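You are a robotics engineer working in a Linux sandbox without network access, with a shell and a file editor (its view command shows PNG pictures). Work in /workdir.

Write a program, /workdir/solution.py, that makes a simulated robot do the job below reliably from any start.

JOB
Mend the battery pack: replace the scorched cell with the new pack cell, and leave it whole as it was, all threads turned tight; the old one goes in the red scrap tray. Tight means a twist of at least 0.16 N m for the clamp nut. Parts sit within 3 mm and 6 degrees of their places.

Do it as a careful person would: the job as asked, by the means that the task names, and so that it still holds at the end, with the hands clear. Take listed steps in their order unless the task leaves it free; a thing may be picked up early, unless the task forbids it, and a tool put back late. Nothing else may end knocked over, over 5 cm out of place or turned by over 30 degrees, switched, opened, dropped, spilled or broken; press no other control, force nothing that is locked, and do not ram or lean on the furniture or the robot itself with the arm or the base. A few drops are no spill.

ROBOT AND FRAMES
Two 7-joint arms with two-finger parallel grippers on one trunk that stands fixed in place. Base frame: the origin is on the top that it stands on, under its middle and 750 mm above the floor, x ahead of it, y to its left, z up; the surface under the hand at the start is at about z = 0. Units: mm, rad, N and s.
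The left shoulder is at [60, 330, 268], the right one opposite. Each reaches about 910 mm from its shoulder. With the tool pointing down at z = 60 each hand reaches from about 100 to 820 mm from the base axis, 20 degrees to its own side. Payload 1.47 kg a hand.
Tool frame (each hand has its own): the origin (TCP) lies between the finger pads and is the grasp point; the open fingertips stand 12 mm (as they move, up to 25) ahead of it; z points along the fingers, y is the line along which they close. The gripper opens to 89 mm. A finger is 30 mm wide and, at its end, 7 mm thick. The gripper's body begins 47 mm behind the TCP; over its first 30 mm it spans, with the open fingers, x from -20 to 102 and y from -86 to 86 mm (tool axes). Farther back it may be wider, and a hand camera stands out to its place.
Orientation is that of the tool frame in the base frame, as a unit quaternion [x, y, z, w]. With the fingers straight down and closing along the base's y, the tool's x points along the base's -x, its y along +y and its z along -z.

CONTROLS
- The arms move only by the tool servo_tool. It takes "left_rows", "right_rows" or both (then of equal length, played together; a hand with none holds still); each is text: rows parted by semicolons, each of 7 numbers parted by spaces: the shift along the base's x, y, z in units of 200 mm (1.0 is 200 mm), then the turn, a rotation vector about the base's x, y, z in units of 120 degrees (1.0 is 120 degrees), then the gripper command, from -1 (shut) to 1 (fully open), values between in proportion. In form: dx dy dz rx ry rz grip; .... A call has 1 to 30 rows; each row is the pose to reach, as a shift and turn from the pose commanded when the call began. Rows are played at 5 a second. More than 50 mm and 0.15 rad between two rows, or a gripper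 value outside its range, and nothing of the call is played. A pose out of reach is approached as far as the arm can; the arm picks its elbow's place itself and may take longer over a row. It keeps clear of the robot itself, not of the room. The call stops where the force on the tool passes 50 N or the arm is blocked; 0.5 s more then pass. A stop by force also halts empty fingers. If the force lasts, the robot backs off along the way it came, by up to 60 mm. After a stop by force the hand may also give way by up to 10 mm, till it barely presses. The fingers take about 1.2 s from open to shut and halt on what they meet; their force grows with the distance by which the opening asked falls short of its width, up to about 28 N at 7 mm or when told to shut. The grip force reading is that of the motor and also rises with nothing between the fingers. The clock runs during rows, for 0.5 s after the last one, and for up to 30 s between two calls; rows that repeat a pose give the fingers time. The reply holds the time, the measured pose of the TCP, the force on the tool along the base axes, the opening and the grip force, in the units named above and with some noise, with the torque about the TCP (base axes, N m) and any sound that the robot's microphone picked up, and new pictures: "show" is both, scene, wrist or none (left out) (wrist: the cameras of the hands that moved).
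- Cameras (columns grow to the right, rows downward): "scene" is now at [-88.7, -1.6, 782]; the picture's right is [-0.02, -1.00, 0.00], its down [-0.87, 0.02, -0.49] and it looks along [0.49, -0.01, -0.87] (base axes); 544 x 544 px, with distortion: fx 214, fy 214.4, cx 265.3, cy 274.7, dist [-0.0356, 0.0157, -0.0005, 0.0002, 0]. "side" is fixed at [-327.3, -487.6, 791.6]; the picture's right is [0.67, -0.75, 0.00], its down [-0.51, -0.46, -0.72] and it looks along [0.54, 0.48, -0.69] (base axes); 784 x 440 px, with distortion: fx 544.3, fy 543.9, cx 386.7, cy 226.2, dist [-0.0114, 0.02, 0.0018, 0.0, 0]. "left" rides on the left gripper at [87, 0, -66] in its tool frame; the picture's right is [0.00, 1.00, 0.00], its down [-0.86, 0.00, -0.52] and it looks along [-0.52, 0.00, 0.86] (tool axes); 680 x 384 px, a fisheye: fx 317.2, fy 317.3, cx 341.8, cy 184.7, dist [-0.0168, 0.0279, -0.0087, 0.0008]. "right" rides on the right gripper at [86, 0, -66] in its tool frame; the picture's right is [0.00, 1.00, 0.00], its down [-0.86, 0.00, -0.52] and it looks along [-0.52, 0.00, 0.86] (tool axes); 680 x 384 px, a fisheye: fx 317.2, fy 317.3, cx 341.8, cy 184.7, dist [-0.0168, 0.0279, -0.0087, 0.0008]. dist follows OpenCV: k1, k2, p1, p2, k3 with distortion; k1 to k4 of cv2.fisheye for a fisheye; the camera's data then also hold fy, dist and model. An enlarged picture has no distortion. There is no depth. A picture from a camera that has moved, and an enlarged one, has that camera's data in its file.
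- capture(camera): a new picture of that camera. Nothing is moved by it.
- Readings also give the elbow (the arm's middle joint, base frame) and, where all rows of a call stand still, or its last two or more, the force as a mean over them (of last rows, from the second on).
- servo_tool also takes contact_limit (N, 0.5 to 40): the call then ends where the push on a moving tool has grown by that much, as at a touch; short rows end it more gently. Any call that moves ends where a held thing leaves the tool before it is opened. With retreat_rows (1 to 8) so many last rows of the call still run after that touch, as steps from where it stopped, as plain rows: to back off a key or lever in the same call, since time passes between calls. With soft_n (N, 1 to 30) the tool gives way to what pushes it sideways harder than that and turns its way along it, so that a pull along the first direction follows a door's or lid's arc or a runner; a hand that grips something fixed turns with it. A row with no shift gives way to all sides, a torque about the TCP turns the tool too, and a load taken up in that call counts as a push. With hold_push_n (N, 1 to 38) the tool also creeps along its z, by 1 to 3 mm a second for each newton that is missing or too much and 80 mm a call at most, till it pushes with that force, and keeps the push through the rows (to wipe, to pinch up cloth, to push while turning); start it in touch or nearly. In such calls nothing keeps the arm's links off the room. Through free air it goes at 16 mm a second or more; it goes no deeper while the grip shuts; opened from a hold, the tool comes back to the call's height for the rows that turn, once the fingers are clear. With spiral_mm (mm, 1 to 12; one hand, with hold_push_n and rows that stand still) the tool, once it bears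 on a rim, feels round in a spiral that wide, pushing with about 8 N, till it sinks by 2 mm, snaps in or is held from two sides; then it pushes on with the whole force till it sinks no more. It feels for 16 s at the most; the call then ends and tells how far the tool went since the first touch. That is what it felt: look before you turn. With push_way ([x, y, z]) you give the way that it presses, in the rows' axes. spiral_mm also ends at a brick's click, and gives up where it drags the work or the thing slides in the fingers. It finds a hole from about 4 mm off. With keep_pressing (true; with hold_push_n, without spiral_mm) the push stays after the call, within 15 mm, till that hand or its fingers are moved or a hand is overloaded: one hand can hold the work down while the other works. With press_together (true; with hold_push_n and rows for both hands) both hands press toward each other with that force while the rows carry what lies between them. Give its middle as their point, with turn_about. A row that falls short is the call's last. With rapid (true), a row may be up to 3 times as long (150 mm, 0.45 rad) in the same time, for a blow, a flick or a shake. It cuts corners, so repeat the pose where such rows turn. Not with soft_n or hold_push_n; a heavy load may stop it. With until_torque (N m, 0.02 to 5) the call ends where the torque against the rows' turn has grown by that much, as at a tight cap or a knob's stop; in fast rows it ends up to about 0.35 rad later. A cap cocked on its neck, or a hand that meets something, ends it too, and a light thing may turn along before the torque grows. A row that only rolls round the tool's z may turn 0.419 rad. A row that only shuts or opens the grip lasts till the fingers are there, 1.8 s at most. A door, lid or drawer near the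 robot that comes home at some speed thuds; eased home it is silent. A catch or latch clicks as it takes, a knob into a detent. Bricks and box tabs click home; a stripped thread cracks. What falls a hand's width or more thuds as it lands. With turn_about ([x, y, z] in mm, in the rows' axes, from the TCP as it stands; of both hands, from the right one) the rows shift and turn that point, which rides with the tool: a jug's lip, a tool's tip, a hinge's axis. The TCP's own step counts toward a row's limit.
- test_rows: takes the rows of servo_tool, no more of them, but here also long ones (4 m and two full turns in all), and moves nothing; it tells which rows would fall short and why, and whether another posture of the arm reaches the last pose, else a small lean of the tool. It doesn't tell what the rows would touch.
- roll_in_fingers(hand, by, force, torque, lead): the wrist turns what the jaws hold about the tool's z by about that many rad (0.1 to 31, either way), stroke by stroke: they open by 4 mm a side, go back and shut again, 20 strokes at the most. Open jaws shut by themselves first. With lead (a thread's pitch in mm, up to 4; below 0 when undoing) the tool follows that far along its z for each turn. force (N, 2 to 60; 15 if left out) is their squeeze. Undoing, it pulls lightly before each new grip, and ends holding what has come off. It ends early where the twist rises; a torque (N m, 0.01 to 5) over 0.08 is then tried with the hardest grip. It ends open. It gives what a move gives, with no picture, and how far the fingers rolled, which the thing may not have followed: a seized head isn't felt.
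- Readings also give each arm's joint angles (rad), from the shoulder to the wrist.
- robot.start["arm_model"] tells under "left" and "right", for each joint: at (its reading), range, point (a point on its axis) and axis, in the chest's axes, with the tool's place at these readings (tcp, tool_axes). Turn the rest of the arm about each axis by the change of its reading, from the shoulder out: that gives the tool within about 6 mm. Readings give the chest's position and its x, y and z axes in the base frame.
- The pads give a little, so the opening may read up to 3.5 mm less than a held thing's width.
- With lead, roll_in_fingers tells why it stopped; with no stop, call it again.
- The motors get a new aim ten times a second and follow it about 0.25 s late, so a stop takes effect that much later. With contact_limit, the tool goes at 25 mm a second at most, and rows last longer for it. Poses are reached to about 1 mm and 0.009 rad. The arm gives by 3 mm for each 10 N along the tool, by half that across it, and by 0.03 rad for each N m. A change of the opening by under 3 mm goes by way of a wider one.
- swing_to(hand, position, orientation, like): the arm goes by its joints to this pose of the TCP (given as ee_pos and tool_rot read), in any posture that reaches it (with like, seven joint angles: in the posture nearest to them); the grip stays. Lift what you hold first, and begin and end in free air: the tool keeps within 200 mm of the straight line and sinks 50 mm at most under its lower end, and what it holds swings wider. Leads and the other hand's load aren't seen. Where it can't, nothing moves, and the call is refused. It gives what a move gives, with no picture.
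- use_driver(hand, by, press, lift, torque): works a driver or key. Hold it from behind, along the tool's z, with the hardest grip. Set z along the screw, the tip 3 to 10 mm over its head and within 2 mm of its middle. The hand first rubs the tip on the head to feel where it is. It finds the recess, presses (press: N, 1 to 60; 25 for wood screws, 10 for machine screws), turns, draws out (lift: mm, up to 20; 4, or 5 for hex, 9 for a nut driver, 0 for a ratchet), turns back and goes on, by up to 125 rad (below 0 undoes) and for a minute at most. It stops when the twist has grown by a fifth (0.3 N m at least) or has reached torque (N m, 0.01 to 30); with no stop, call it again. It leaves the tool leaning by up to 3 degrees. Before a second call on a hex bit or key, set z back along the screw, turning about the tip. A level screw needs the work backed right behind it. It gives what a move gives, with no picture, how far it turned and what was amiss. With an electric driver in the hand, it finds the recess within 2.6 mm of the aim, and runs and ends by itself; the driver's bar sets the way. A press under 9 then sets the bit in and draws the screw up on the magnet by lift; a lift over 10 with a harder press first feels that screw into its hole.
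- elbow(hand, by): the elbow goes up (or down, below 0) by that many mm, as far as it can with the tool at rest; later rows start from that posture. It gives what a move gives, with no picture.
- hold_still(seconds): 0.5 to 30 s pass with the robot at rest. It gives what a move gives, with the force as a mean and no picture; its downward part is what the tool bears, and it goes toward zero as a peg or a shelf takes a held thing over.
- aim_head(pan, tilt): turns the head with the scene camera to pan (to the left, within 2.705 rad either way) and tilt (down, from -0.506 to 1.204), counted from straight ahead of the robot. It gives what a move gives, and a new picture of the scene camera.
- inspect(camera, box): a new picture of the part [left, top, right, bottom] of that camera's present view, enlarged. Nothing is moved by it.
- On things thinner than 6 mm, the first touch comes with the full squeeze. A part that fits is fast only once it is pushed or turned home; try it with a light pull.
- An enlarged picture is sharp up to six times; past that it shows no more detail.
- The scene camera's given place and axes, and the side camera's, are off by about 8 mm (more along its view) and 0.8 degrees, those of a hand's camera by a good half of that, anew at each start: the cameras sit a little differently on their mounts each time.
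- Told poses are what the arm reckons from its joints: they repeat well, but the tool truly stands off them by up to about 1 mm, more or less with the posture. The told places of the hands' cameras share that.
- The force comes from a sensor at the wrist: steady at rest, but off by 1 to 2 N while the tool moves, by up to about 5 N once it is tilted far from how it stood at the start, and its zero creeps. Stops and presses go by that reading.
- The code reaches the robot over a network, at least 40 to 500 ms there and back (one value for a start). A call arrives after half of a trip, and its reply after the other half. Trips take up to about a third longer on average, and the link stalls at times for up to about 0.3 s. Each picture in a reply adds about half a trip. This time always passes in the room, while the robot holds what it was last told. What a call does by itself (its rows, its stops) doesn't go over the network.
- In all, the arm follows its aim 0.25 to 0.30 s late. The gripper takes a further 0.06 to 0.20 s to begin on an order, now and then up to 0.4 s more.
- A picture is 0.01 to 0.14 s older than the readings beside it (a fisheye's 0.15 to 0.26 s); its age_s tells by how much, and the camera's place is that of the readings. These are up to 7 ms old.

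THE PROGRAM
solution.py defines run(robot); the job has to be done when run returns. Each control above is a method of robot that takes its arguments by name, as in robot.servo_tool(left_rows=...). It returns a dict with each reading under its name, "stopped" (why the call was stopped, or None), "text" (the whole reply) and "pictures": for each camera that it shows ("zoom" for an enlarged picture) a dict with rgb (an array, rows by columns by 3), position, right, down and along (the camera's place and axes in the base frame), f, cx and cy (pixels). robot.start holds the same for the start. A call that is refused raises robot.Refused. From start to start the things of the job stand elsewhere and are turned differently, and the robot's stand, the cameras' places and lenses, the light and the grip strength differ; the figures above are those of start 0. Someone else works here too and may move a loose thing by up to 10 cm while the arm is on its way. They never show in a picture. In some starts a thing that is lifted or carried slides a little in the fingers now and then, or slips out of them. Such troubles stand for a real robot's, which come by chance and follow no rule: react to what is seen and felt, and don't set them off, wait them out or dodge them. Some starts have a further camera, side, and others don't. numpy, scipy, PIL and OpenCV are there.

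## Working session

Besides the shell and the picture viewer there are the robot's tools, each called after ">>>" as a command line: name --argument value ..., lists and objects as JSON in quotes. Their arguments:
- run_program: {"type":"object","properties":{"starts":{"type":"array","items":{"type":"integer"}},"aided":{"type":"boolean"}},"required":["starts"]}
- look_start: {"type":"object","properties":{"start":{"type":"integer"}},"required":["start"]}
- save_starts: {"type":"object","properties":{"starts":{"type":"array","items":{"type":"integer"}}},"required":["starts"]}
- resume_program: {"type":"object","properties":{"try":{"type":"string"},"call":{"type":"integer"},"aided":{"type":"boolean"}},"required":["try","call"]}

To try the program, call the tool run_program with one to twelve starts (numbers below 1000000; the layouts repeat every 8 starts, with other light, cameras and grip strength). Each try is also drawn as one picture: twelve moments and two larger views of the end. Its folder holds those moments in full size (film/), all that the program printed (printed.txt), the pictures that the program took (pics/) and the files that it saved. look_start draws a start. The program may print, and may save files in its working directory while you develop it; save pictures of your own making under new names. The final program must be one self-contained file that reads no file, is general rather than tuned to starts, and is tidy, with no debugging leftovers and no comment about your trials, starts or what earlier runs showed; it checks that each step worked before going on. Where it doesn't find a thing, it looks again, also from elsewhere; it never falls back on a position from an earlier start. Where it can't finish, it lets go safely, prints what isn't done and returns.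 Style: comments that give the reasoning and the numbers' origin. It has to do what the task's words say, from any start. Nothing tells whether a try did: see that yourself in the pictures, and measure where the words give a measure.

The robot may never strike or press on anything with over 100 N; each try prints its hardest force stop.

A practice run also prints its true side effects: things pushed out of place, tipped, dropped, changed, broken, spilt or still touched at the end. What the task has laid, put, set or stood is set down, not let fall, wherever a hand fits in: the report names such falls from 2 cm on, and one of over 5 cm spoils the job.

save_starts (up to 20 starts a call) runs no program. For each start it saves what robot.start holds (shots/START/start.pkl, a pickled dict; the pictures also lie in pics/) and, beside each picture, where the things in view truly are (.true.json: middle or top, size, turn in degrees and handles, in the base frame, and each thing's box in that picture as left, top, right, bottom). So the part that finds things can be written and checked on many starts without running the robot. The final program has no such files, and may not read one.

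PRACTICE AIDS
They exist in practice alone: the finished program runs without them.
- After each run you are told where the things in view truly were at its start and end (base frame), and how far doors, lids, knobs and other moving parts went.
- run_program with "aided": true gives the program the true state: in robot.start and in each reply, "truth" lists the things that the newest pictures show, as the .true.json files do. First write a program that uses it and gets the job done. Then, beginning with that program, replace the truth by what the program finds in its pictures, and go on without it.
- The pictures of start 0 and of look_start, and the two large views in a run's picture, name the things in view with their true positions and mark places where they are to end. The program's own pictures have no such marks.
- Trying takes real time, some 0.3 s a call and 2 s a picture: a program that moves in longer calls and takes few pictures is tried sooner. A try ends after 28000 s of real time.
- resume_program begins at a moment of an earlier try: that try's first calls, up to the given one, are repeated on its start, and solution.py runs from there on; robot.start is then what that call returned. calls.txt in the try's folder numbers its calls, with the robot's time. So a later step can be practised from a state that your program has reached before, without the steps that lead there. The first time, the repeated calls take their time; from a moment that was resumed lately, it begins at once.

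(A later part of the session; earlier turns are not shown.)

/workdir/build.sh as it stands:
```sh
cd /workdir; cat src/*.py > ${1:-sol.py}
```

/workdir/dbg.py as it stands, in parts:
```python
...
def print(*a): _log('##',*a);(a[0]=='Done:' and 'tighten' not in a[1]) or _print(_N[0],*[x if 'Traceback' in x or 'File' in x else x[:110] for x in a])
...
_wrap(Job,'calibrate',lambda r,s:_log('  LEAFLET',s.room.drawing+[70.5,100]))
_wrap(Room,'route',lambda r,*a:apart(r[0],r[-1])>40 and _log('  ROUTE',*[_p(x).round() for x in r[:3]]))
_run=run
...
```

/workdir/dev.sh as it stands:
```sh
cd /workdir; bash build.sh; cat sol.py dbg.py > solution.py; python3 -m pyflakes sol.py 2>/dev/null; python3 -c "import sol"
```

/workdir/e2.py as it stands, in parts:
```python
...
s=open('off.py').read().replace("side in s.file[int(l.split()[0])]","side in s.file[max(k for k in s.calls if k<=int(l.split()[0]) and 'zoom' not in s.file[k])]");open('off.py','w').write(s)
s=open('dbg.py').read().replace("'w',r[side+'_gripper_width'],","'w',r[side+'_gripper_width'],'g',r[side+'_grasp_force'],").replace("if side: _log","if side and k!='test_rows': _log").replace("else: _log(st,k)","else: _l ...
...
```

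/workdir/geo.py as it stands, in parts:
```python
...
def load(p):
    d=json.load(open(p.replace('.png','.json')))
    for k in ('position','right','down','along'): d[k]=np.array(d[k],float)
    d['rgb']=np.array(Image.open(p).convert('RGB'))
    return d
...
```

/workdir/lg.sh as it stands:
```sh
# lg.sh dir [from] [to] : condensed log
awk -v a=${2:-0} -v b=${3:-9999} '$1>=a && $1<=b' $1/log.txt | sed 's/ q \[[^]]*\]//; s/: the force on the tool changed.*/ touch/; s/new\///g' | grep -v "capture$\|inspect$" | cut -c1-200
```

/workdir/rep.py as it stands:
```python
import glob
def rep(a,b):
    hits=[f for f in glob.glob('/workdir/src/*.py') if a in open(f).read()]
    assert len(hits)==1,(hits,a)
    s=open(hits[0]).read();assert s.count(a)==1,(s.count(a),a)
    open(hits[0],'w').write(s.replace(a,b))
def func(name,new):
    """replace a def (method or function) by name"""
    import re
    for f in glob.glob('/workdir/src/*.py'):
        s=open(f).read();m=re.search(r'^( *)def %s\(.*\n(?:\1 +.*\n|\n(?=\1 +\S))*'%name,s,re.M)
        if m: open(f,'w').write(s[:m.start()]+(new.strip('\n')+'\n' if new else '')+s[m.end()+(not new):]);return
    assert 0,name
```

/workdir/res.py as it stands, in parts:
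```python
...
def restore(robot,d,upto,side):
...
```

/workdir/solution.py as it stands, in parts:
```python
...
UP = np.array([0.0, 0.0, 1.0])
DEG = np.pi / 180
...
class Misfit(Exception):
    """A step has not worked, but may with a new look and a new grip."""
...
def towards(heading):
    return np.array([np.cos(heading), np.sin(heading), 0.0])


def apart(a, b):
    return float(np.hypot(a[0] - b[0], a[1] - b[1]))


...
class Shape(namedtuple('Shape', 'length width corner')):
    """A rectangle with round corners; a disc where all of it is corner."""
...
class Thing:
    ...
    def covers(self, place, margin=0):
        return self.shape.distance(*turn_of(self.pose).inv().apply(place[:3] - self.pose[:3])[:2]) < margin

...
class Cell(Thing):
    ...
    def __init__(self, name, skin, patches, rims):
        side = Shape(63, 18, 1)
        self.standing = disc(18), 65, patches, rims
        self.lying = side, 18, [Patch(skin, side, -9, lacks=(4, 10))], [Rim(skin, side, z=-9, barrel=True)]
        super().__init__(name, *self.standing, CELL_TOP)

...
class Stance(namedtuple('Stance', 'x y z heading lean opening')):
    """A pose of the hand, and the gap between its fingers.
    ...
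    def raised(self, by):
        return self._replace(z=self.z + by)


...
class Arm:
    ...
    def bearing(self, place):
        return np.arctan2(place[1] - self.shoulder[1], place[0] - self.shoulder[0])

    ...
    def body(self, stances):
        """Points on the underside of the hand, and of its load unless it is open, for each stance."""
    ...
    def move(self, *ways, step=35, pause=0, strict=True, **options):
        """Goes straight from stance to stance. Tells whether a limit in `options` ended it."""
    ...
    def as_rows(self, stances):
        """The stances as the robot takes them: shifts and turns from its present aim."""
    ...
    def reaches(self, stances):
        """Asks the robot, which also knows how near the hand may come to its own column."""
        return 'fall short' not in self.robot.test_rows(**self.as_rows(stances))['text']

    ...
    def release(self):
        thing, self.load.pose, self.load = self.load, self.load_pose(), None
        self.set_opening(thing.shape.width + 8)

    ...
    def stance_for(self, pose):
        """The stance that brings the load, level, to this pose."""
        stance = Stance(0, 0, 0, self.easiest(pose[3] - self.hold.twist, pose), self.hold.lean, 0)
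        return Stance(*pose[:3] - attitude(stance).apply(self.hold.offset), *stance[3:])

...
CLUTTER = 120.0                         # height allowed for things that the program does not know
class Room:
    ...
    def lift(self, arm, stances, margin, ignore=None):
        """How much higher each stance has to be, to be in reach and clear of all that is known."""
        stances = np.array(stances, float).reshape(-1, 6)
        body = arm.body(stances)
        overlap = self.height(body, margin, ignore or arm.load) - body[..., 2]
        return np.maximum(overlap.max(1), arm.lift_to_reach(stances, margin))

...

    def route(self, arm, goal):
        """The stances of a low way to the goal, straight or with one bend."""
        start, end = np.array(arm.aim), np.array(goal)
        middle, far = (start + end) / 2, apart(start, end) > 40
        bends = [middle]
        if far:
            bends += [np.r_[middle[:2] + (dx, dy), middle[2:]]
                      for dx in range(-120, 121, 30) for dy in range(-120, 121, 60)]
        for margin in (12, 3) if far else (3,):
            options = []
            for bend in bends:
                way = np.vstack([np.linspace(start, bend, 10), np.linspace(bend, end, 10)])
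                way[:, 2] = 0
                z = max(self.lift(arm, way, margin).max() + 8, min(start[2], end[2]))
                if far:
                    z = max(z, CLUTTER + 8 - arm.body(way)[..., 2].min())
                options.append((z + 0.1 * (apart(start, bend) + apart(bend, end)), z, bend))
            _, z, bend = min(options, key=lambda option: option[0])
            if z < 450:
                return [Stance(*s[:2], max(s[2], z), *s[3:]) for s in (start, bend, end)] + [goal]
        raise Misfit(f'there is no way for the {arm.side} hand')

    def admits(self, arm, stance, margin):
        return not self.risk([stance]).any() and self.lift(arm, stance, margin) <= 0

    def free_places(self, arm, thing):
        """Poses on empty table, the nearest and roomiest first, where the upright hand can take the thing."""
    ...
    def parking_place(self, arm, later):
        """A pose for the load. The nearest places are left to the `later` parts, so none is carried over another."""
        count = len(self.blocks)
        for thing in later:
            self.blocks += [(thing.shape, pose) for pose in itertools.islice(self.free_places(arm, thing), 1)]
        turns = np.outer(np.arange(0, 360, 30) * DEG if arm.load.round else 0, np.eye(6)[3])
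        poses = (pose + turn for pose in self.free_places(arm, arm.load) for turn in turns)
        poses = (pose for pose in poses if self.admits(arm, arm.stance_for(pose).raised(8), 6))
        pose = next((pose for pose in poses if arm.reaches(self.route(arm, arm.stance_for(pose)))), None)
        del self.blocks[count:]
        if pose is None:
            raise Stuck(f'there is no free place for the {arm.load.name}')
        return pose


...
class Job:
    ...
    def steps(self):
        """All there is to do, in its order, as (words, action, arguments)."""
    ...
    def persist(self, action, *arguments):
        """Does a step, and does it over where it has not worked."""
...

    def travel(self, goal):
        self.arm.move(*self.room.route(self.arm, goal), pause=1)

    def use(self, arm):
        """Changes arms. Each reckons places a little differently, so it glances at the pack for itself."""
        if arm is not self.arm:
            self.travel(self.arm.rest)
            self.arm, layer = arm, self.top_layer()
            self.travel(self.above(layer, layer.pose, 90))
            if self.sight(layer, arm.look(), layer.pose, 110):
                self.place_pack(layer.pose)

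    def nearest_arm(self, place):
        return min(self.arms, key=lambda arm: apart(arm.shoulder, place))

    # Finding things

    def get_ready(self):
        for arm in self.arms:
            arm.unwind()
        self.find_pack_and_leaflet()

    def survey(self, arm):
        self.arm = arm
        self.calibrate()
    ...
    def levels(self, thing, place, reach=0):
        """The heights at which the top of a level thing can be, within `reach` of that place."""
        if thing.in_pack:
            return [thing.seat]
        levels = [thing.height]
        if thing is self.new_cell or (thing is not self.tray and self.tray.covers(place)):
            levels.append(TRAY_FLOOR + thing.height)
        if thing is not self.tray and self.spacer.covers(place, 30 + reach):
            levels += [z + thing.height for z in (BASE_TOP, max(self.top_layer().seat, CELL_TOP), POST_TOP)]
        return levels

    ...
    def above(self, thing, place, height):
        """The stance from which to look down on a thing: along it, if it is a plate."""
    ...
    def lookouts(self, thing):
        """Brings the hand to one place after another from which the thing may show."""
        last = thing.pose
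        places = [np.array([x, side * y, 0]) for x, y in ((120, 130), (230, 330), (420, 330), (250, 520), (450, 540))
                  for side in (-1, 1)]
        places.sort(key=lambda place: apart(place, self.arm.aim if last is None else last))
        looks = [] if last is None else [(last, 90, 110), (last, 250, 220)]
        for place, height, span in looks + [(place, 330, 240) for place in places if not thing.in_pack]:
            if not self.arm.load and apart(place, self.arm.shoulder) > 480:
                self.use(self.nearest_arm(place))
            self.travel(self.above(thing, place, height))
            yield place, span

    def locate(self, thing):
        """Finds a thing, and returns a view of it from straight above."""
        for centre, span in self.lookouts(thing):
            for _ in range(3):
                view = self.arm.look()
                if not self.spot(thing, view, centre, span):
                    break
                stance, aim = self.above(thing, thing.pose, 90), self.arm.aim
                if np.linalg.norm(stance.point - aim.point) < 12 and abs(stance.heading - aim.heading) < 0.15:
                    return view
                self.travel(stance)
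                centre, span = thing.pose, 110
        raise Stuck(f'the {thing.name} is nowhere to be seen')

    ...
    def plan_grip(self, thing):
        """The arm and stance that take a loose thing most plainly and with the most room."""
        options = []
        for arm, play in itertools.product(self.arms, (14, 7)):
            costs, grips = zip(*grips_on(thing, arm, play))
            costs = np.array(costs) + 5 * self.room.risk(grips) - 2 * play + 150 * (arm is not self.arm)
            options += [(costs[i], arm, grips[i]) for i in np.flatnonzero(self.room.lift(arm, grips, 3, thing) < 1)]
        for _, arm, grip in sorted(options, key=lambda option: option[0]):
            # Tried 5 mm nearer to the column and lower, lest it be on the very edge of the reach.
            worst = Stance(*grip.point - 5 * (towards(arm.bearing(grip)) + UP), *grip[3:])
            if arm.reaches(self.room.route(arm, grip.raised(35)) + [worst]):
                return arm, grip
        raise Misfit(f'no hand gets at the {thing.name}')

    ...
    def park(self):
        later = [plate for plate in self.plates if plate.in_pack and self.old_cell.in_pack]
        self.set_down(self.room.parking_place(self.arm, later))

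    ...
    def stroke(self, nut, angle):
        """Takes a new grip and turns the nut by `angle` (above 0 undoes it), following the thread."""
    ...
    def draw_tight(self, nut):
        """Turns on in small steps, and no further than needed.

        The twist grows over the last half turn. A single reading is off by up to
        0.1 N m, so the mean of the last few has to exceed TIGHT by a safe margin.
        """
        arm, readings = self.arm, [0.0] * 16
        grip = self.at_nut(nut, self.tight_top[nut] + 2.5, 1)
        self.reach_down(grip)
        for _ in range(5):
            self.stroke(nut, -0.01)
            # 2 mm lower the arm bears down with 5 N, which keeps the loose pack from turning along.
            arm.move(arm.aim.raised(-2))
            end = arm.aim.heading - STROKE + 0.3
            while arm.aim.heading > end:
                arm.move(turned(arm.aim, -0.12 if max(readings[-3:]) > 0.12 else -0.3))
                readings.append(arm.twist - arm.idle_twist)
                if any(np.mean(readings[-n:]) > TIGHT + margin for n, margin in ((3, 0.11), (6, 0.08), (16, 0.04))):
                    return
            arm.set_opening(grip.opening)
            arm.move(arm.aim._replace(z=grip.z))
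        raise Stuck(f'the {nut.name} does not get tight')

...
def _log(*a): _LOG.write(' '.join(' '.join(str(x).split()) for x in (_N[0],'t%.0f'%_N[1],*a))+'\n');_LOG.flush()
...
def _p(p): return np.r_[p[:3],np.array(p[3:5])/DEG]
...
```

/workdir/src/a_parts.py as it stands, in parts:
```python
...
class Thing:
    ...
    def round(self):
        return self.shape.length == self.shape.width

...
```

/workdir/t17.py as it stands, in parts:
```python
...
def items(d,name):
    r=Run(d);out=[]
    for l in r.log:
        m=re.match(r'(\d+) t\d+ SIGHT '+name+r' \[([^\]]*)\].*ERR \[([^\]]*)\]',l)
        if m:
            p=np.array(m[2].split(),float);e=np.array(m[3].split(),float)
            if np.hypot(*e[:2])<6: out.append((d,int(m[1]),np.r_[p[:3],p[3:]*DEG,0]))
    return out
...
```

>>> resume_program --try "030_start60" --call 308 --aided true

```text
start 60: the program ran to its end; ended at 673 s after 108 calls; force stops 0; side effects: none; picture: runs/034_start60/film.png
truly, at the start (base frame, mm): battery pack base middle [136.0, 47.0, 59.0], turned -99.0 degrees; pack cell middle [142.0, 86.0, 42.0], turned -99.0 degrees; pack cell middle [138.0, 60.0, 42.0], turned -99.0 degrees; pack cell middle [219.0, 300.0, 37.0], turned -82.0 degrees; pack cell middle [130.0, 9.0, 42.0], turned -99.0 degrees; cell spacer middle [136.0, 47.0, 60.0], turned -99.0 degrees; copper bus bar middle [136.0, 47.0, 78.0], turned -99.0 degrees; pressure pad middle [136.0, 47.0, 85.0], turned -99.0 degrees; protection board middle [136.0, 47.0, 94.0], turned -99.0 degrees; pack lid middle [136.0, 47.0, 102.0], turned -99.0 degrees; clamp nut middle [146.0, 110.0, 114.0], turned -99.0 degrees; clamp nut middle [126.0, -16.0, 114.0], turned -99.0 degrees;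 scorched cell middle [134.0, 34.0, 42.0], turned -99.0 degrees; red scrap tray top [183.0, -311.0, 4.0], turned -97.0 degrees; leaflet middle [318.0, 15.0, 133.0], turned -90.0 degrees; dust blower middle [328.0, 335.0, 56.0], turned -85.0 degrees
truly, at the end (base frame, mm): battery pack base middle [136.0, 46.0, 59.0], turned -99.0 degrees; pack cell middle [142.0, 85.0, 43.0], turned -99.0 degrees; pack cell middle [138.0, 59.0, 43.0], turned -99.0 degrees; pack cell middle [64.0, -168.0, 9.0], turned -129.0 degrees; pack cell middle [130.0, 8.0, 43.0], turned -99.0 degrees; cell spacer middle [135.0, 46.0, 60.0], turned -99.0 degrees; copper bus bar middle [300.0, -365.0, 3.0], turned -90.0 degrees; pressure pad middle [360.0, -330.0, 4.0], turned -90.0 degrees; protection board middle [432.0, -535.0, 6.0], turned 90.0 degrees; pack lid middle [505.0, -534.0, 5.0], turned 90.0 degrees; clamp nut middle [228.0, -510.0, 8.0], turned 104.0 degrees; clamp nut middle [288.0, -474.0, 8.0], turned 104.0 degrees; scorched cell middle [182.0, -312.0, 37.0], turned -171.0 degrees; red scrap tray top [183.0, -311.0, 4.0], turned -97.0 degrees; output flange middle [28.0, -186.0, 25.0], turned -102.0 degrees; scrap tray middle [183.0, -311.0, 13.0], turned -97.0 degrees
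75 Trying again: the left arm did not get where it was sent
87 Trying again: there is no way for the right hand
94 Trying again: there is no way for the right hand
101 Trying again: there is no way for the right hand
108 Trying again: there is no way for the right hand
108 it did not work in 5 attempts
```

```bash
cd /workdir; bash lg.sh runs/034_start60 | sed 's/install\/fetch\///; s/ tq .* w / w /' | cut -c1-150 | head -120
```

```text
0 t0 ROUTE [134. 35. 289. -99. -0.] [207. 228. 230. -99. -0.] [220. 302. 172. -99. 0.]
1 t594 pick_up/locate/lookouts/travel l [219.4 301. 171. ] f [ 0.52 -0.01 -0.44] w 37.8 g 0.0  
3 t594 SIGHT new cell False 0.00 0.00 0.00 False
4 t594 SIGHT new cell False 0.00 0.00 0.00 0.00 0.00 False
5 t598 pick_up/locate/lookouts/travel l [220. 301.1 319.2] f [ 0.17 -0.67 -0.21] w 37.8 g 0.1  
7 t598 SIGHT new cell False 0.06 0.06 0.04 False
11 t598 SIGHT new cell False 0.34 0.38 0.00 0.00 0.00 False
12 t602 pick_up/locate/lookouts/travel l [230. 330.1 330. ] f [ 0.29 -0.25 -0.09] w 37.8 g 0.0  
14 t602 SIGHT new cell False 0.04 0.04 0.06 False
18 t602 SIGHT new cell False 0.31 0.36 0.00 0.00 0.00 False
18 t602 ROUTE [230. 330. 330. 0. 0.] [175. 230. 330. 0. 0.] [120. 130. 330. 0. 0.]
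19 t606 pick_up/locate/lookouts/travel l [119.7 129.6 329.4] f [-0.01 -0.87 -0.12] w 37.8 g 0.1  
30 t606 SIGHT new cell False 0.15 0.25 0.00 0.00 0.00 False
40 t606 SIGHT new cell False 0.28 0.39 0.00 0.00 0.00 False
40 t606 ROUTE [120. 130. 330. 0. 0.] [270. 230. 330. 0. 0.] [420. 330. 330. 0. 0.]
41 t615 pick_up/locate/lookouts/travel l [419.9 330. 329.7] f [ 0.76 -0.07 -0.04] w 37.8 g 0.0  
43 t615 SIGHT new cell False 0.08 0.08 0.08 False
45 t615 SIGHT new cell False 0.08 0.14 0.00 0.00 0.00 False
45 t615 ROUTE [420. 330. 330. 0. 0.] [335. 425. 330. 0. 0.] [250. 520. 330. 0. 0.]
46 t619 pick_up/locate/lookouts/travel l [250. 519.8 330.2] f [-0.09 -0.31 -0.26] w 37.8 g 0.1  
51 t619 SIGHT new cell False 0.10 0.15 0.08 0.08 0.06 False
55 t619 SIGHT new cell False 0.16 0.30 0.00 0.00 0.00 False
55 t619 ROUTE [250. 520. 330. 0. 0.] [350. 530. 330. 0. 0.] [450. 540. 330. 0. 0.]
56 t624 pick_up/locate/lookouts/travel l [450.3 539.9 329.3] f [ 0.74 -0.43 -0.2 ] w 37.8 g 0.1  
59 t624 SIGHT new cell False 0.06 0.06 0.04 0.00 0.00 0.00 False
60 t624 SIGHT new cell False 0.00 0.00 0.00 0.00 0.00 False
60 t624 ROUTE [450. 540. 330. 0. 0.] [285. 205. 330. 0. 0.] [ 120. -130. 330. 0. 0.]
61 t631 pick_up/locate/lookouts/travel l [ 120. -130.2 329.8] f [ 0.37 -1. -0.24] w 37.8 g 0.0  
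72 t631 SIGHT new cell False 0.06 0.19 0.00 0.00 0.00 False
74 t631 SIGHT new cell [ 65.31 -166.58 22. 321.13 0. ] 0.31 0.92 0.81 0.92 0.86 ERR [1.31 1.42 0. ] -89.9 tilt 90
74 t631 ROUTE [ 120. -130. 330. 0. 0.] [ 123. -148. 221. -109. 0.] [ 65. -167. 153. -219. 0.]
75 t638 pick_up/locate/travel l [ 121.8 -145.3 239.6] f [0.4 0. 0.1] w 37.8 g 0.0  
75 t638 ## Trying again: the left arm did not get where it was sent
76 t639 back_off/set_opening l [ 122.4 -145. 239.3] f [ 0.1 -0.3 -0.3] w 46.0 g 0.0  
77 t641 back_off l [ 122.2 -146. 279.8] f [ 0.3 -0.4 -0.2] w 46.0 g 0.0  
77 t641 ROUTE [ 122. -145. 280. -91. 0.] [226. 92. 340. -45. 0.] [330. 330. 400. 0. 0.]
78 t645 pick_up/locate/lookouts/use/travel l [330. 330.1 400.2] f [ 0.16 0.07 -0.12] w 60.1 g 0.0  
78 t645 ROUTE [ 330. -329. 400. -0. -0.] [ 203. -261. 277. 41. -0.] [136. 48. 174. 81. 0.]
79 t650 pick_up/locate/lookouts/use/travel r [135.3 47.3 154.5] f [ 0.1 -0.1 0.6] w 53.8 g 0.1  
81 t650 SIGHT spacer [135.12 46.07 64. 81.34 0. ] 0.64 0.65 0.65 0.62 ERR [0.12 0.07 0. ] 0.3 tilt 0
81 t650 ROUTE [136. 48. 171. 81. 0.] [101. -59. 171. 21. 0.] [ 65. -167. 171. -39. 0.]
82 t656 pick_up/locate/lookouts/travel r [ 65.5 -167. 171.1] f [ 0.06 -0.36 0.5 ] w 37.8 g 0.2  
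86 t656 SIGHT new cell False 0.06 0.12 0.08 0.12 0.08 False
87 t656 SIGHT new cell [ 64.93 -169.15 22. 320.92 0. ] 0.89 0.95 0.89 0.95 0.98 0.89 0.92 ERR [ 0.93 -1.15 0. ] 89.9 tilt 90
87 t656 ## Trying again: there is no way for the right hand
88 t658 back_off/set_opening r [ 65.4 -166.9 171.1] f [ 0.13 -0.15 0.66] w 46.0 g 0.2  
89 t660 back_off r [ 65.7 -166.7 211.1] f [ 0.1 -0.2 0.6] w 46.0 g 0.1  
90 t662 pick_up/locate/lookouts/travel r [ 65.5 -169.7 172.6] f [0.07 0.14 0.31] w 37.8 g 0.0  
93 t662 SIGHT new cell False 0.04 0.04 0.04 0.08 0.15 0.08 False
94 t662 SIGHT new cell [ 64.77 -168.86 22. 320.87 0. ] 0.89 0.95 0.89 0.95 0.92 0.89 0.91 ERR [ 0.77 -0.86 0. ] 89.9 tilt 90
94 t662 ## Trying again: there is no way for the right hand
95 t664 back_off/set_opening r [ 65.5 -169.7 172.7] f [-0.01 -0.15 0.59] w 46.0 g 0.1  
96 t665 back_off r [ 65.1 -169.5 212.4] f [ 0.3 -0.2 0.7] w 46.0 g 0.0  
97 t667 pick_up/locate/lookouts/travel r [ 65.1 -169.3 172.3] f [0.19 0.3 0.38] w 37.8 g 0.0  
100 t667 SIGHT new cell False 0.04 0.02 0.02 0.08 0.15 0.08 False
101 t667 SIGHT new cell [ 64.8 -168.9 22. 320.94 0. ] 0.89 0.95 0.89 0.95 0.94 0.88 0.92 ERR [ 0.8 -0.9 0. ] 89.9 tilt 90
101 t667 ## Trying again: there is no way for the right hand
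102 t669 back_off/set_opening r [ 65. -169.2 172.4] f [ 0.24 -0.03 0.55] w 46.0 g 0.1  
103 t671 back_off r [ 65.1 -169.2 212.4] f [ 0.1 -0.1 0.4] w 46.0 g 0.1  
104 t672 pick_up/locate/lookouts/travel r [ 65.1 -169.4 172.6] f [0.05 0.15 0.36] w 37.4 g 0.0  
107 t672 SIGHT new cell False 0.04 0.04 0.02 0.08 0.15 0.08 False
108 t672 SIGHT new cell [ 64.53 -169.04 22. 320.91 0. ] 0.89 0.92 0.83 0.91 0.92 0.89 0.94 ERR [ 0.53 -1.04 0. ] 89.9 tilt 90
108 t672 ## Trying again: there is no way for the right hand
108 t672 ## it did not work in 5 attempts
```

```bash
cd /workdir; cat > e.py <<'E'
from rep import *
rep("Shape(63, 18, 1)","Shape(63.5, 18, 1)")
rep("if thing is self.new_cell or (thing is not self.tray and self.tray.covers(place)):","if (thing is self.new_cell and thing.round) or (thing is not self.tray and self.tray.covers(place)):")
func('route','''
    def route(self, arm, goal):
        """The stances of a low way to the goal, straight or with one bend; none if there is no way."""
        start, end = np.array(arm.aim), np.array(goal)
        middle, far = (start + end) / 2, apart(start, end) > 40
        detours = [middle + [dx, dy, 0, 0, 0, 0] for dx in range(-120, 121, 30) for dy in range(-120, 121, 60)]
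        for margin, bends in ((12, detours) if far else (3, [middle]), (3, detours)):
            options = []
            for bend in bends:
                way = np.vstack([np.linspace(start, bend, 10), np.linspace(bend, end, 10)])
                way[:, 2] = 0
                z = max(self.lift(arm, way, margin).max() + 8, min(start[2], end[2]))
                if bends is detours:
                    z = max(z, CLUTTER + 8 - arm.body(way)[..., 2].min())
                options.append((z + 0.1 * (apart(start, bend) + apart(bend, end)), z, bend))
            _, z, bend = min(options, key=lambda option: option[0])
            if z < 450:
                return [Stance(*s[:2], max(s[2], z), *s[3:]) for s in (start, bend, end)] + [goal]
        return []

    def leads_to(self, arm, stance):
        """Whether the hand gets there from above, and a little nearer to its column and lower as well."""
        way = self.route(arm, stance.raised(35))
        worst = Stance(*stance.point - 5 * (towards(arm.bearing(stance)) + UP), *stance[3:])
        return bool(way) and arm.reaches(way + [worst])
''')
rep("arm.reaches(self.route(arm, arm.stance_for(pose)))","self.leads_to(arm, arm.stance_for(pose))")
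rep("""            # Tried 5 mm nearer to the column and lower, lest it be on the very edge of the reach.
            worst = Stance(*grip.point - 5 * (towards(arm.bearing(grip)) + UP), *grip[3:])
            if arm.reaches(self.room.route(arm, grip.raised(35)) + [worst]):
""","""            if self.room.leads_to(arm, grip):
""")
func('travel','''
    def travel(self, goal):
        way = self.room.route(self.arm, goal)
        if not way:
            raise Misfit(f'there is no way for the {self.arm.side} hand')
        self.arm.move(*way, pause=1)
''')
rep("""            if not self.arm.load and apart(place, self.arm.shoulder) > 480:
                self.use(self.nearest_arm(place))
            self.travel""","""            self.use(self.arm_for(place))
            self.travel""")
rep("""                self.travel(stance)
                centre, span = thing.pose, 110""","""                self.use(self.arm_for(thing.pose))
                self.travel(self.above(thing, thing.pose, 90))
                centre, span = thing.pose, 110""")
rep("""    # Finding things
""","""    def arm_for(self, place):
        \"\"\"The working arm goes on, unless it is empty and the place is at the end of its reach.\"\"\"
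        return self.arm if self.arm.load or apart(place, self.arm.shoulder) < 480 else self.nearest_arm(place)

    # Finding things
""")
E
python3 e.py; sed -i "s/lambda r,\*a:apart(r\[0\],r\[-1\])>40/lambda r,*a:r and apart(r[0],r[-1])>40/" dbg.py; cat > x6.py <<'E'
def _run(robot):
    d='030_start61' if robot.start['left_ee_pos'][1]>200 else '030_start60'
    j=restore(robot,d,254 if '61' in d else 296,0);a=j.arm;c=j.new_cell;c.station=-13;c.pose[:2]=100,-100
    try: j.persist(j.install,c)
    except Stuck as e: print(str(e))
E
bash dev.sh; cat res.py x6.py >> solution.py
```

```text
(no output)
```

>>> resume_program --try "030_start60" --call 308 --aided true

```text
start 60: the program ran to its end; ended at 607 s after 13 calls; force stops 0; side effects: none; picture: runs/035_start60/film.png
truly, at the start (base frame, mm): battery pack base middle [136.0, 47.0, 59.0], turned -99.0 degrees; pack cell middle [142.0, 86.0, 42.0], turned -99.0 degrees; pack cell middle [138.0, 60.0, 42.0], turned -99.0 degrees; pack cell middle [219.0, 300.0, 37.0], turned -82.0 degrees; pack cell middle [130.0, 9.0, 42.0], turned -99.0 degrees; cell spacer middle [136.0, 47.0, 60.0], turned -99.0 degrees; copper bus bar middle [136.0, 47.0, 78.0], turned -99.0 degrees; pressure pad middle [136.0, 47.0, 85.0], turned -99.0 degrees; protection board middle [136.0, 47.0, 94.0], turned -99.0 degrees; pack lid middle [136.0, 47.0, 102.0], turned -99.0 degrees; clamp nut middle [146.0, 110.0, 114.0], turned -99.0 degrees; clamp nut middle [126.0, -16.0, 114.0], turned -99.0 degrees; scorched cell middle [134.0, 34.0, 42.0], turned -99.0 degrees; red scrap tray top [183.0, -311.0, 4.0], turned -97.0 degrees; leaflet middle [318.0, 15.0, 133.0], turned -90.0 degrees; dust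 blower middle [328.0, 335.0, 56.0], turned -85.0 degrees
truly, at the end (base frame, mm): battery pack base middle [136.0, 46.0, 59.0], turned -99.0 degrees; pack cell middle [142.0, 85.0, 43.0], turned -99.0 degrees; pack cell middle [138.0, 59.0, 43.0], turned -99.0 degrees; pack cell middle [64.0, -168.0, 9.0], turned -129.0 degrees; pack cell middle [130.0, 8.0, 43.0], turned -99.0 degrees; cell spacer middle [135.0, 46.0, 60.0], turned -99.0 degrees; copper bus bar middle [300.0, -365.0, 3.0], turned -90.0 degrees; pressure pad middle [360.0, -330.0, 4.0], turned -90.0 degrees; protection board middle [432.0, -535.0, 6.0], turned 90.0 degrees; pack lid middle [505.0, -534.0, 5.0], turned 90.0 degrees; clamp nut middle [228.0, -510.0, 8.0], turned 104.0 degrees; clamp nut middle [288.0, -474.0, 8.0], turned 104.0 degrees; scorched cell middle [182.0, -312.0, 37.0], turned -171.0 degrees; red scrap tray top [183.0, -311.0, 4.0], turned -97.0 degrees; output flange middle [28.0, -186.0, 25.0], turned -102.0 degrees; leaflet middle [318.0, 15.0, 133.0], turned -90.0 degrees
1 Trying again: the left arm did not get where it was sent
4 Trying again: the left arm did not get where it was sent
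7 Trying again: the left arm did not get where it was sent
10 Trying again: the left arm did not get where it was sent
13 Trying again: the left arm did not get where it was sent
13 it did not work in 5 attempts
```

```bash
cd /workdir; bash lg.sh runs/035_start60 | sed 's/install\/fetch\///; s/ tq .* w / w /' | cut -c1-170 | head -80
```

```text
0 t0 ROUTE [134. 35. 289. -99. -0.] [117. -33. 224. -99. -0.] [ 100. -100. 159. -99. 0.]
1 t593 pick_up/locate/lookouts/travel l [103.6 -86. 172.2] f [ 0.3 -0.4 -0.3] w 37.8 g 0.0  
1 t593 ## Trying again: the left arm did not get where it was sent
2 t594 back_off/set_opening l [103.6 -86. 172. ] f [ 0.3 -0.4 -0.3] w 46.0 g 0.1  
3 t595 back_off l [103.4 -85.9 179.2] f [ 0.3 -0.3 -0.1] w 46.0 g 0.1  
4 t596 pick_up/locate/lookouts/travel l [103.4 -86.1 179.2] f [ 0.3 -0.5 0. ] w 42.1 g 0.0  
4 t596 ## Trying again: the left arm did not get where it was sent
5 t598 back_off/set_opening l [103.4 -86.1 179.2] f [ 0.4 -0.7 -0.1] w 49.9 g 0.1  
6 t598 back_off l [103.7 -86.2 180. ] f [ 0.4 -0.8 -0.1] w 49.9 g 0.0  
7 t600 pick_up/locate/lookouts/travel l [103.7 -86.2 180. ] f [ 0.3 -0.6 -0.1] w 44.1 g 0.1  
7 t600 ## Trying again: the left arm did not get where it was sent
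8 t601 back_off/set_opening l [103.7 -86.2 180. ] f [ 0.4 -0.7 -0.1] w 51.9 g 0.0  
9 t602 back_off l [103.7 -86.2 180. ] f [ 0.3 -0.7 -0.2] w 51.9 g 0.1  
10 t603 pick_up/locate/lookouts/travel l [103.7 -86.2 179.9] f [ 0.4 -0.6 -0.3] w 44.9 g 0.0  
10 t603 ## Trying again: the left arm did not get where it was sent
11 t604 back_off/set_opening l [103.6 -86.2 179.9] f [ 0.4 -0.7 -0.1] w 52.6 g 0.0  
12 t605 back_off l [103.6 -86.3 179.9] f [ 0.4 -0.7 -0.1] w 52.6 g 0.1  
13 t607 pick_up/locate/lookouts/travel l [103.6 -86.3 179.9] f [ 0.3 -0.6 -0.1] w 44.9 g 0.0  
13 t607 ## Trying again: the left arm did not get where it was sent
13 t607 ## it did not work in 5 attempts
```

```bash
cd /workdir; head -5 runs/035_start60/log.txt; grep "^75 " runs/034_start60/log.txt; cat kin.py | head -40; python3 -c "
import pickle;s=pickle.load(open('shots/0/start.pkl','rb'));m=s['arm_model']['left'];print(m if not isinstance(m,dict) else {k:v for k,v in m.items()})"
```

```text
0 t0 ROUTE [134. 35. 289. -99. -0.] [117. -33. 224. -99. -0.] [ 100. -100. 159. -99. 0.]
1 t593 install/fetch/pick_up/locate/lookouts/travel l [103.6 -86. 172.2] f [ 0.3 -0.4 -0.3] tq 0.01 w 37.8 g 0.0 q [ 1.08 -0.11 0.38 2.32 0.05 0.93 -0.29]  
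1 t593 ## Trying again: the left arm did not get where it was sent
2 t594 back_off/set_opening l [103.6 -86. 172. ] f [ 0.3 -0.4 -0.3] tq 0.01 w 46.0 g 0.1 q [ 1.08 -0.11 0.38 2.32 0.05 0.93 -0.29]  
3 t595 back_off l [103.4 -85.9 179.2] f [ 0.3 -0.3 -0.1] tq 0.0 w 46.0 g 0.1 q [ 1.08 -0.12 0.38 2.31 0.05 0.95 -0.29]  
75 t638 install/fetch/pick_up/locate/travel l [ 121.8 -145.3 239.6] f [0.4 0. 0.1] tq 0.02 w 37.8 g 0.0 q [ 0.13 0.1 1.35 1.98 -0.11 1.14 -0.06]  
75 t638 ## Trying again: the left arm did not get where it was sent
import pickle, numpy as np
from scipy.spatial.transform import Rotation as Rot
M=pickle.load(open('shots/0/start.pkl','rb'))['arm_model']
def fk(side,q):
    m=M[side];R=np.eye(3);t=np.array([0,0,267.9]);pts=[]
    for a,p,d in zip(m['axis'],m['point'],np.array(q)-m['at']):
        p=np.array(p);pts.append(R@p+t)
        r=Rot.from_rotvec(np.array(a)/np.linalg.norm(a)*d).as_matrix()
        t=t+R@(p-r@p);R=R@r
    return R@m['tcp']+t,R@np.array(m['tool_axes']).T,np.array(pts)
{'at': [0.63495, -0.4578, -0.29723, 2.26387, -0.13404, 1.32139, -2.74139], 'range': [[-3.05433, 3.05433], [-2.02458, 2.05949], [-3.05433, 3.05433], [-0.05236, 3.15905], [-3.05433, 3.05433], [-1.65806, 3.10669], [-3.05433, 3.05433]], 'point': [[60.0, 330.0, 0.0], [60.0, 330.0, 0.0], [-44.2, 406.8, 262.9], [1.1, 392.5, 285.1], [328.3, 265.3, 274.5], [328.3, 265.3, 274.5], [398.2, 235.8, 177.4]], 'axis': [[0.0, 0.0, -1.0], [0.5931, 0.8051, 0.0], [0.3558, -0.2621, -0.8971], [0.3556, 0.9256, -0.1294], [-0.8922, 0.3774, 0.2481], [0.3896, 0.921, 0.0001], [0.0011, -0.0005, 1.0]], 'slides': [False, False, False, False, False, False, False], 'tcp': [398.0, 235.8, 27.6], 'tool_axes': [[-1.0, -0.0001, 0.0011], [-0.0001, 1.0, 0.0005], [-0.0011, 0.0005, -1.0]]}
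```

```bash
cd /workdir; cat > x7.py <<'E'
def _run(robot):
    j=restore(robot,'030_start60',296,0);a=j.arm
    for x in (100,120,140):
      for y in (-70,-100,-130):
        for z in (110,160,250):
          for h in (-99,0):
            r=robot.r.test_rows(**a.as_rows([Stance(x,y,z,h*DEG,0,38)]))['text']
            _log(x,y,z,h,r[:260] if 'fall short' in r else 'ok')
E
bash dev.sh; cat res.py x7.py >> solution.py
```

```text
(no output)
```

>>> resume_program --try "030_start60" --call 308 --aided true

```text
start 60: the program ran to its end; ended at 594 s after 54 calls; force stops 0; side effects: none; picture: runs/036_start60/film.png
truly, at the start (base frame, mm): battery pack base middle [136.0, 47.0, 59.0], turned -99.0 degrees; pack cell middle [142.0, 86.0, 42.0], turned -99.0 degrees; pack cell middle [138.0, 60.0, 42.0], turned -99.0 degrees; pack cell middle [219.0, 300.0, 37.0], turned -82.0 degrees; pack cell middle [130.0, 9.0, 42.0], turned -99.0 degrees; cell spacer middle [136.0, 47.0, 60.0], turned -99.0 degrees; copper bus bar middle [136.0, 47.0, 78.0], turned -99.0 degrees; pressure pad middle [136.0, 47.0, 85.0], turned -99.0 degrees; protection board middle [136.0, 47.0, 94.0], turned -99.0 degrees; pack lid middle [136.0, 47.0, 102.0], turned -99.0 degrees; clamp nut middle [146.0, 110.0, 114.0], turned -99.0 degrees; clamp nut middle [126.0, -16.0, 114.0], turned -99.0 degrees; scorched cell middle [134.0, 34.0, 42.0], turned -99.0 degrees; red scrap tray top [183.0, -311.0, 4.0], turned -97.0 degrees; leaflet middle [318.0, 15.0, 133.0], turned -90.0 degrees; dust blower middle [328.0, 335.0, 56.0], turned -85.0 degrees
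truly, at the end (base frame, mm): battery pack base middle [136.0, 46.0, 59.0], turned -99.0 degrees; pack cell middle [142.0, 85.0, 43.0], turned -99.0 degrees; pack cell middle [138.0, 59.0, 43.0], turned -99.0 degrees; pack cell middle [64.0, -168.0, 9.0], turned -129.0 degrees; pack cell middle [130.0, 8.0, 43.0], turned -99.0 degrees; cell spacer middle [135.0, 46.0, 60.0], turned -99.0 degrees; copper bus bar middle [300.0, -365.0, 3.0], turned -90.0 degrees; pressure pad middle [360.0, -330.0, 4.0], turned -90.0 degrees; protection board middle [432.0, -535.0, 6.0], turned 90.0 degrees; pack lid middle [505.0, -534.0, 5.0], turned 90.0 degrees; clamp nut middle [228.0, -510.0, 8.0], turned 104.0 degrees; clamp nut middle [288.0, -474.0, 8.0], turned 104.0 degrees; scorched cell middle [182.0, -312.0, 37.0], turned -171.0 degrees; red scrap tray top [183.0, -311.0, 4.0], turned -97.0 degrees; leaflet middle [318.0, 15.0, 133.0], turned -90.0 degrees; output flange middle [28.0, -186.0, 25.0], turned -102.0 degrees
```

```bash
cd /workdir; grep -v " ok" runs/036_start60/log.txt | head -3;  grep -v " ok" runs/036_start60/log.txt | cut -c5-90; grep -c " ok" runs/036_start60/log.txt
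```

```text
0 t0 100 -100 160 -99 left hand would fall short: row 1 (row 1: the arm would meet the other arm; short by 19.0 mm and 0.0 rad; no clear posture reaches the last pose from here; it does with the tool turned by [-0.209, -0.157, 0.0] rad about the base axes)
0 t0 100 -100 250 -99 left hand would fall short: row 1 (row 1: the arm would meet the other arm; short by 4.0 mm and 0.0 rad; no clear posture reaches the last pose from here; it does with the tool turned by [-0.209, -0.157, 0.0] rad about the base axes)
0 t0 100 -130 160 -99 left hand would fall short: row 1 (row 1: the arm would meet the other arm; short by 57.0 mm and 0.0 rad; no clear posture reaches the last pose from here; it does with the tool turned by [-0.524, 0.087, 0.0] rad about the base axes)
 100 -100 160 -99 left hand would fall short: row 1 (row 1: the arm would meet the oth
 100 -100 250 -99 left hand would fall short: row 1 (row 1: the arm would meet the oth
 100 -130 160 -99 left hand would fall short: row 1 (row 1: the arm would meet the oth
 100 -130 250 -99 left hand would fall short: row 1 (row 1: the arm would meet the oth
 120 -100 160 -99 left hand would fall short: row 1 (row 1: the arm would meet the oth
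 120 -130 160 -99 left hand would fall short: row 1 (row 1: the arm would meet the oth
 120 -130 250 -99 left hand would fall short: row 1 (row 1: the arm would meet the oth
 140 -130 160 -99 left hand would fall short: row 1 (row 1: the arm would meet the oth
46
```

```bash
cd /workdir; cat > x7.py <<'E'
def _run(robot):
    import re
    j=restore(robot,'030_start60',296,0);j.travel(j.arm.rest)
    for a,s in ((j.arms[1],1),(j.arms[0],-1)):
      for x in (100,130):
        for z in (110,140,180,215):
          out=[]
          for h in (60,80,95,110,127):
            r=robot.r.test_rows(**a.as_rows([Stance(x+20,0,z+40,s*h*DEG,0,38),Stance(x,s*20,z,s*h*DEG,0,38),Stance(x,s*180,z,s*h*DEG,0,38)]))['text']
            m=re.findall(r'row 3: ([^;]*); short by ([\d.]+)',r)
            out.append('%d:%s'%(h,'%.0f%s'%(180-float(m[0][1]),'' if 'other' in m[0][0] else m[0][0]) if m else 'ok' if 'short' not in r else r[:90]))
          _log(a.side,x,z,*out)
E
bash dev.sh; cat res.py x7.py >> solution.py
```

```text
(no output)
```

>>> resume_program --try "030_start60" --call 308 --aided true

```text
start 60: the program ran to its end; ended at 600 s after 81 calls; force stops 0; side effects: none; picture: runs/037_start60/film.png
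truly, at the start (base frame, mm): battery pack base middle [136.0, 47.0, 59.0], turned -99.0 degrees; pack cell middle [142.0, 86.0, 42.0], turned -99.0 degrees; pack cell middle [138.0, 60.0, 42.0], turned -99.0 degrees; pack cell middle [219.0, 300.0, 37.0], turned -82.0 degrees; pack cell middle [130.0, 9.0, 42.0], turned -99.0 degrees; cell spacer middle [136.0, 47.0, 60.0], turned -99.0 degrees; copper bus bar middle [136.0, 47.0, 78.0], turned -99.0 degrees; pressure pad middle [136.0, 47.0, 85.0], turned -99.0 degrees; protection board middle [136.0, 47.0, 94.0], turned -99.0 degrees; pack lid middle [136.0, 47.0, 102.0], turned -99.0 degrees; clamp nut middle [146.0, 110.0, 114.0], turned -99.0 degrees; clamp nut middle [126.0, -16.0, 114.0], turned -99.0 degrees; scorched cell middle [134.0, 34.0, 42.0], turned -99.0 degrees; red scrap tray top [183.0, -311.0, 4.0], turned -97.0 degrees; leaflet middle [318.0, 15.0, 133.0], turned -90.0 degrees; dust blower middle [328.0, 335.0, 56.0], turned -85.0 degrees
truly, at the end (base frame, mm): battery pack base middle [136.0, 46.0, 59.0], turned -99.0 degrees; pack cell middle [142.0, 85.0, 43.0], turned -99.0 degrees; pack cell middle [138.0, 59.0, 43.0], turned -99.0 degrees; pack cell middle [64.0, -168.0, 9.0], turned -129.0 degrees; pack cell middle [130.0, 8.0, 43.0], turned -99.0 degrees; cell spacer middle [135.0, 46.0, 60.0], turned -99.0 degrees; copper bus bar middle [300.0, -365.0, 3.0], turned -90.0 degrees; pressure pad middle [360.0, -330.0, 4.0], turned -90.0 degrees; protection board middle [432.0, -535.0, 6.0], turned 90.0 degrees; pack lid middle [505.0, -534.0, 5.0], turned 90.0 degrees; clamp nut middle [228.0, -510.0, 8.0], turned 104.0 degrees; clamp nut middle [288.0, -474.0, 8.0], turned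 104.0 degrees; scorched cell middle [182.0, -312.0, 37.0], turned -171.0 degrees; red scrap tray top [183.0, -311.0, 4.0], turned -97.0 degrees; dust blower middle [328.0, 335.0, 56.0], turned -85.0 degrees; leaflet middle [547.0, 445.0, 133.0], turned -90.0 degrees
```

```bash
cd /workdir; cat runs/037_start60/log.txt | cut -c1-250
```

```text
0 t0 ROUTE [134. 35. 289. -99. -0.] [232. 182. 344. -49. -0.] [330. 330. 400. 0. 0.]
1 t595 _run/travel l [330. 330. 399.6] f [ 0.42 -0.33 -0.01] tq 0.0 w 60.1 g 0.0 q [ 0.38 -0.69 -0.23 2.12 -0.14 1.7 0.19]  
1 t595 right 100 110 60:174 80:172 95:162 110:162 127:ok
1 t595 right 100 140 60:ok 80:ok 95:150 110:124 127:122
1 t595 right 100 180 60:161 80:164 95:129 110:105 127:106
1 t595 right 100 215 60:154 80:175 95:143 110:121 127:120
1 t595 right 130 110 60:ok 80:ok 95:175 110:171 127:175
1 t595 right 130 140 60:ok 80:ok 95:ok 110:162 127:145
1 t595 right 130 180 60:ok 80:ok 95:ok 110:140 127:125
1 t595 right 130 215 60:170 80:ok 95:ok 110:154 127:144
1 t595 left 100 110 60:155 80:157 95:157 110:155 127:157
1 t595 left 100 140 60:149 80:116 95:100 110:101 127:124
1 t595 left 100 180 60:146 80:95 95:84 110:85 127:100
1 t595 left 100 215 60:144 80:109 95:86 110:84 127:90
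1 t595 left 130 110 60:161 80:169 95:172 110:174 127:170
1 t595 left 130 140 60:159 80:164 95:124 110:110 127:114
1 t595 left 130 180 60:154 80:161 95:97 110:94 127:96
1 t595 left 130 215 60:145 80:161 95:115 110:96 127:96
```

```bash
cd /workdir; python3 - <<'E'
import re,glob,numpy as np
for d in sorted(glob.glob('runs/029*')):
    out={}
    for l in open(d+'/log.txt'):
        m=re.search(r' (\S*(stroke|draw_tight|start_thread|unscrew)\S*) r \[([^\]]*)\].* q \[([^\]]*)\]',l)
        if m:
            p=np.array(m[3].split(),float);q=np.array(m[4].split(),float)
            if p[2]<170 and p[0]<170: out.setdefault(p[1]>20,[]).append([*p[:2],q[6]])
    print(d,*[(np.median(np.array(v)[:,:2],0).round(),min(x[2] for x in v),max(x[2] for x in v)) for v in out.values()])
E
grep -n "STROKE" src/*.py
```

```text
runs/029_start48 (array([118., 106.]), np.float64(-0.8), np.float64(2.7)) (array([133., -23.]), np.float64(-1.1), np.float64(1.9))
runs/029_start49 (array([121., 105.]), np.float64(-0.8), np.float64(2.7)) (array([138., -21.]), np.float64(-1.1), np.float64(2.1))
runs/029_start50 (array([146.,  91.]), np.float64(-0.9), np.float64(2.7)) (array([133., -37.]), np.float64(-1.2), np.float64(1.9))
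runs/029_start51 (array([107.,  55.]), np.float64(-0.9), np.float64(2.6)) (array([108., -74.]), np.float64(-1.2), np.float64(2.0))
runs/029_start52 (array([146., 110.]), np.float64(-0.8), np.float64(2.7)) (array([126., -17.]), np.float64(-1.2), np.float64(1.9))
runs/029_start53 (array([148., 100.]), np.float64(-0.8), np.float64(2.7)) (array([143., -28.]), np.float64(-1.2), np.float64(2.1))
runs/029_start54 (array([138., 103.]), np.float64(-0.8), np.float64(2.7)) (array([124., -24.]), np.float64(-1.1), np.float64(2.0))
runs/029_start55 (array([116.,  78.]), np.float64(-0.9), np.float64(2.7)) (array([133., -49.]), np.float64(-1.1), np.float64(2.0))
src/e_job.py:4:STROKE = 200 * DEG                      # as far as the wrist turns a nut without the camera nearing the mast
src/e_job.py:554:        heading = self.arm.bearing(seat) / 3 + side * STROKE / 2
src/e_job.py:586:            self.stroke(nut, STROKE)
src/e_job.py:587:            risen = top - self.tight_top[nut] + count * STROKE / (2 * np.pi) * PITCH
src/e_job.py:604:        arm.move(start, turned(start, -STROKE))
src/e_job.py:607:            self.stroke(nut, -STROKE)
src/e_job.py:625:            count = int(angle / STROKE) + 1
src/e_job.py:655:            end = arm.aim.heading - STROKE + 0.3
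```

```bash
cd /workdir; cat > e.py <<'E'
from rep import *
rep("STROKE = 200 * DEG                      # as far as the wrist turns a nut without the camera nearing the mast","STROKE = 180 * DEG                      # from the wrist's end of roll to where the camera nears the other arm")
rep("bearing(seat) / 3","bearing(seat) / 8")
rep("""        for _ in range(5):
            self.stroke(nut, -0.01)""","""        for _ in range(6):
            self.stroke(nut, -0.01)""")
func('arm_for','''
    def arm_for(self, place):
        """The working arm goes on, unless it is empty and the place is well over on the other's side."""
        beyond = -place[1] * np.sign(self.arm.shoulder[1])
        return self.arm if self.arm.load or beyond < 70 else self.nearest_arm(place)
''')
E
python3 e.py; cat > x8.py <<'E'
def _run(robot):
    j=Job(robot);c=j.new_cell;rng=np.random.default_rng(int(robot.start['left_ee_pos'][0]*10))
    try:
        for s in j.steps()[:4]: j.persist(*s[1:])
        for k in range(3):
            j.persist(j.fetch,c);a=j.arm;print('fetched',str(k))
            if k==2: j.park();break
            s=a.aim._replace(lean=a.aim.lean+rng.choice([-1,1])*rng.uniform(10,16)*DEG);_log('## INJECT',_p(s))
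            a.move(s,strict=False);a.release();a.move(a.aim.raised(40),strict=False)
    except (Stuck,Misfit) as e: print(str(e))
E
bash dev.sh; cat x8.py >> solution.py
```

```text
(no output)
```

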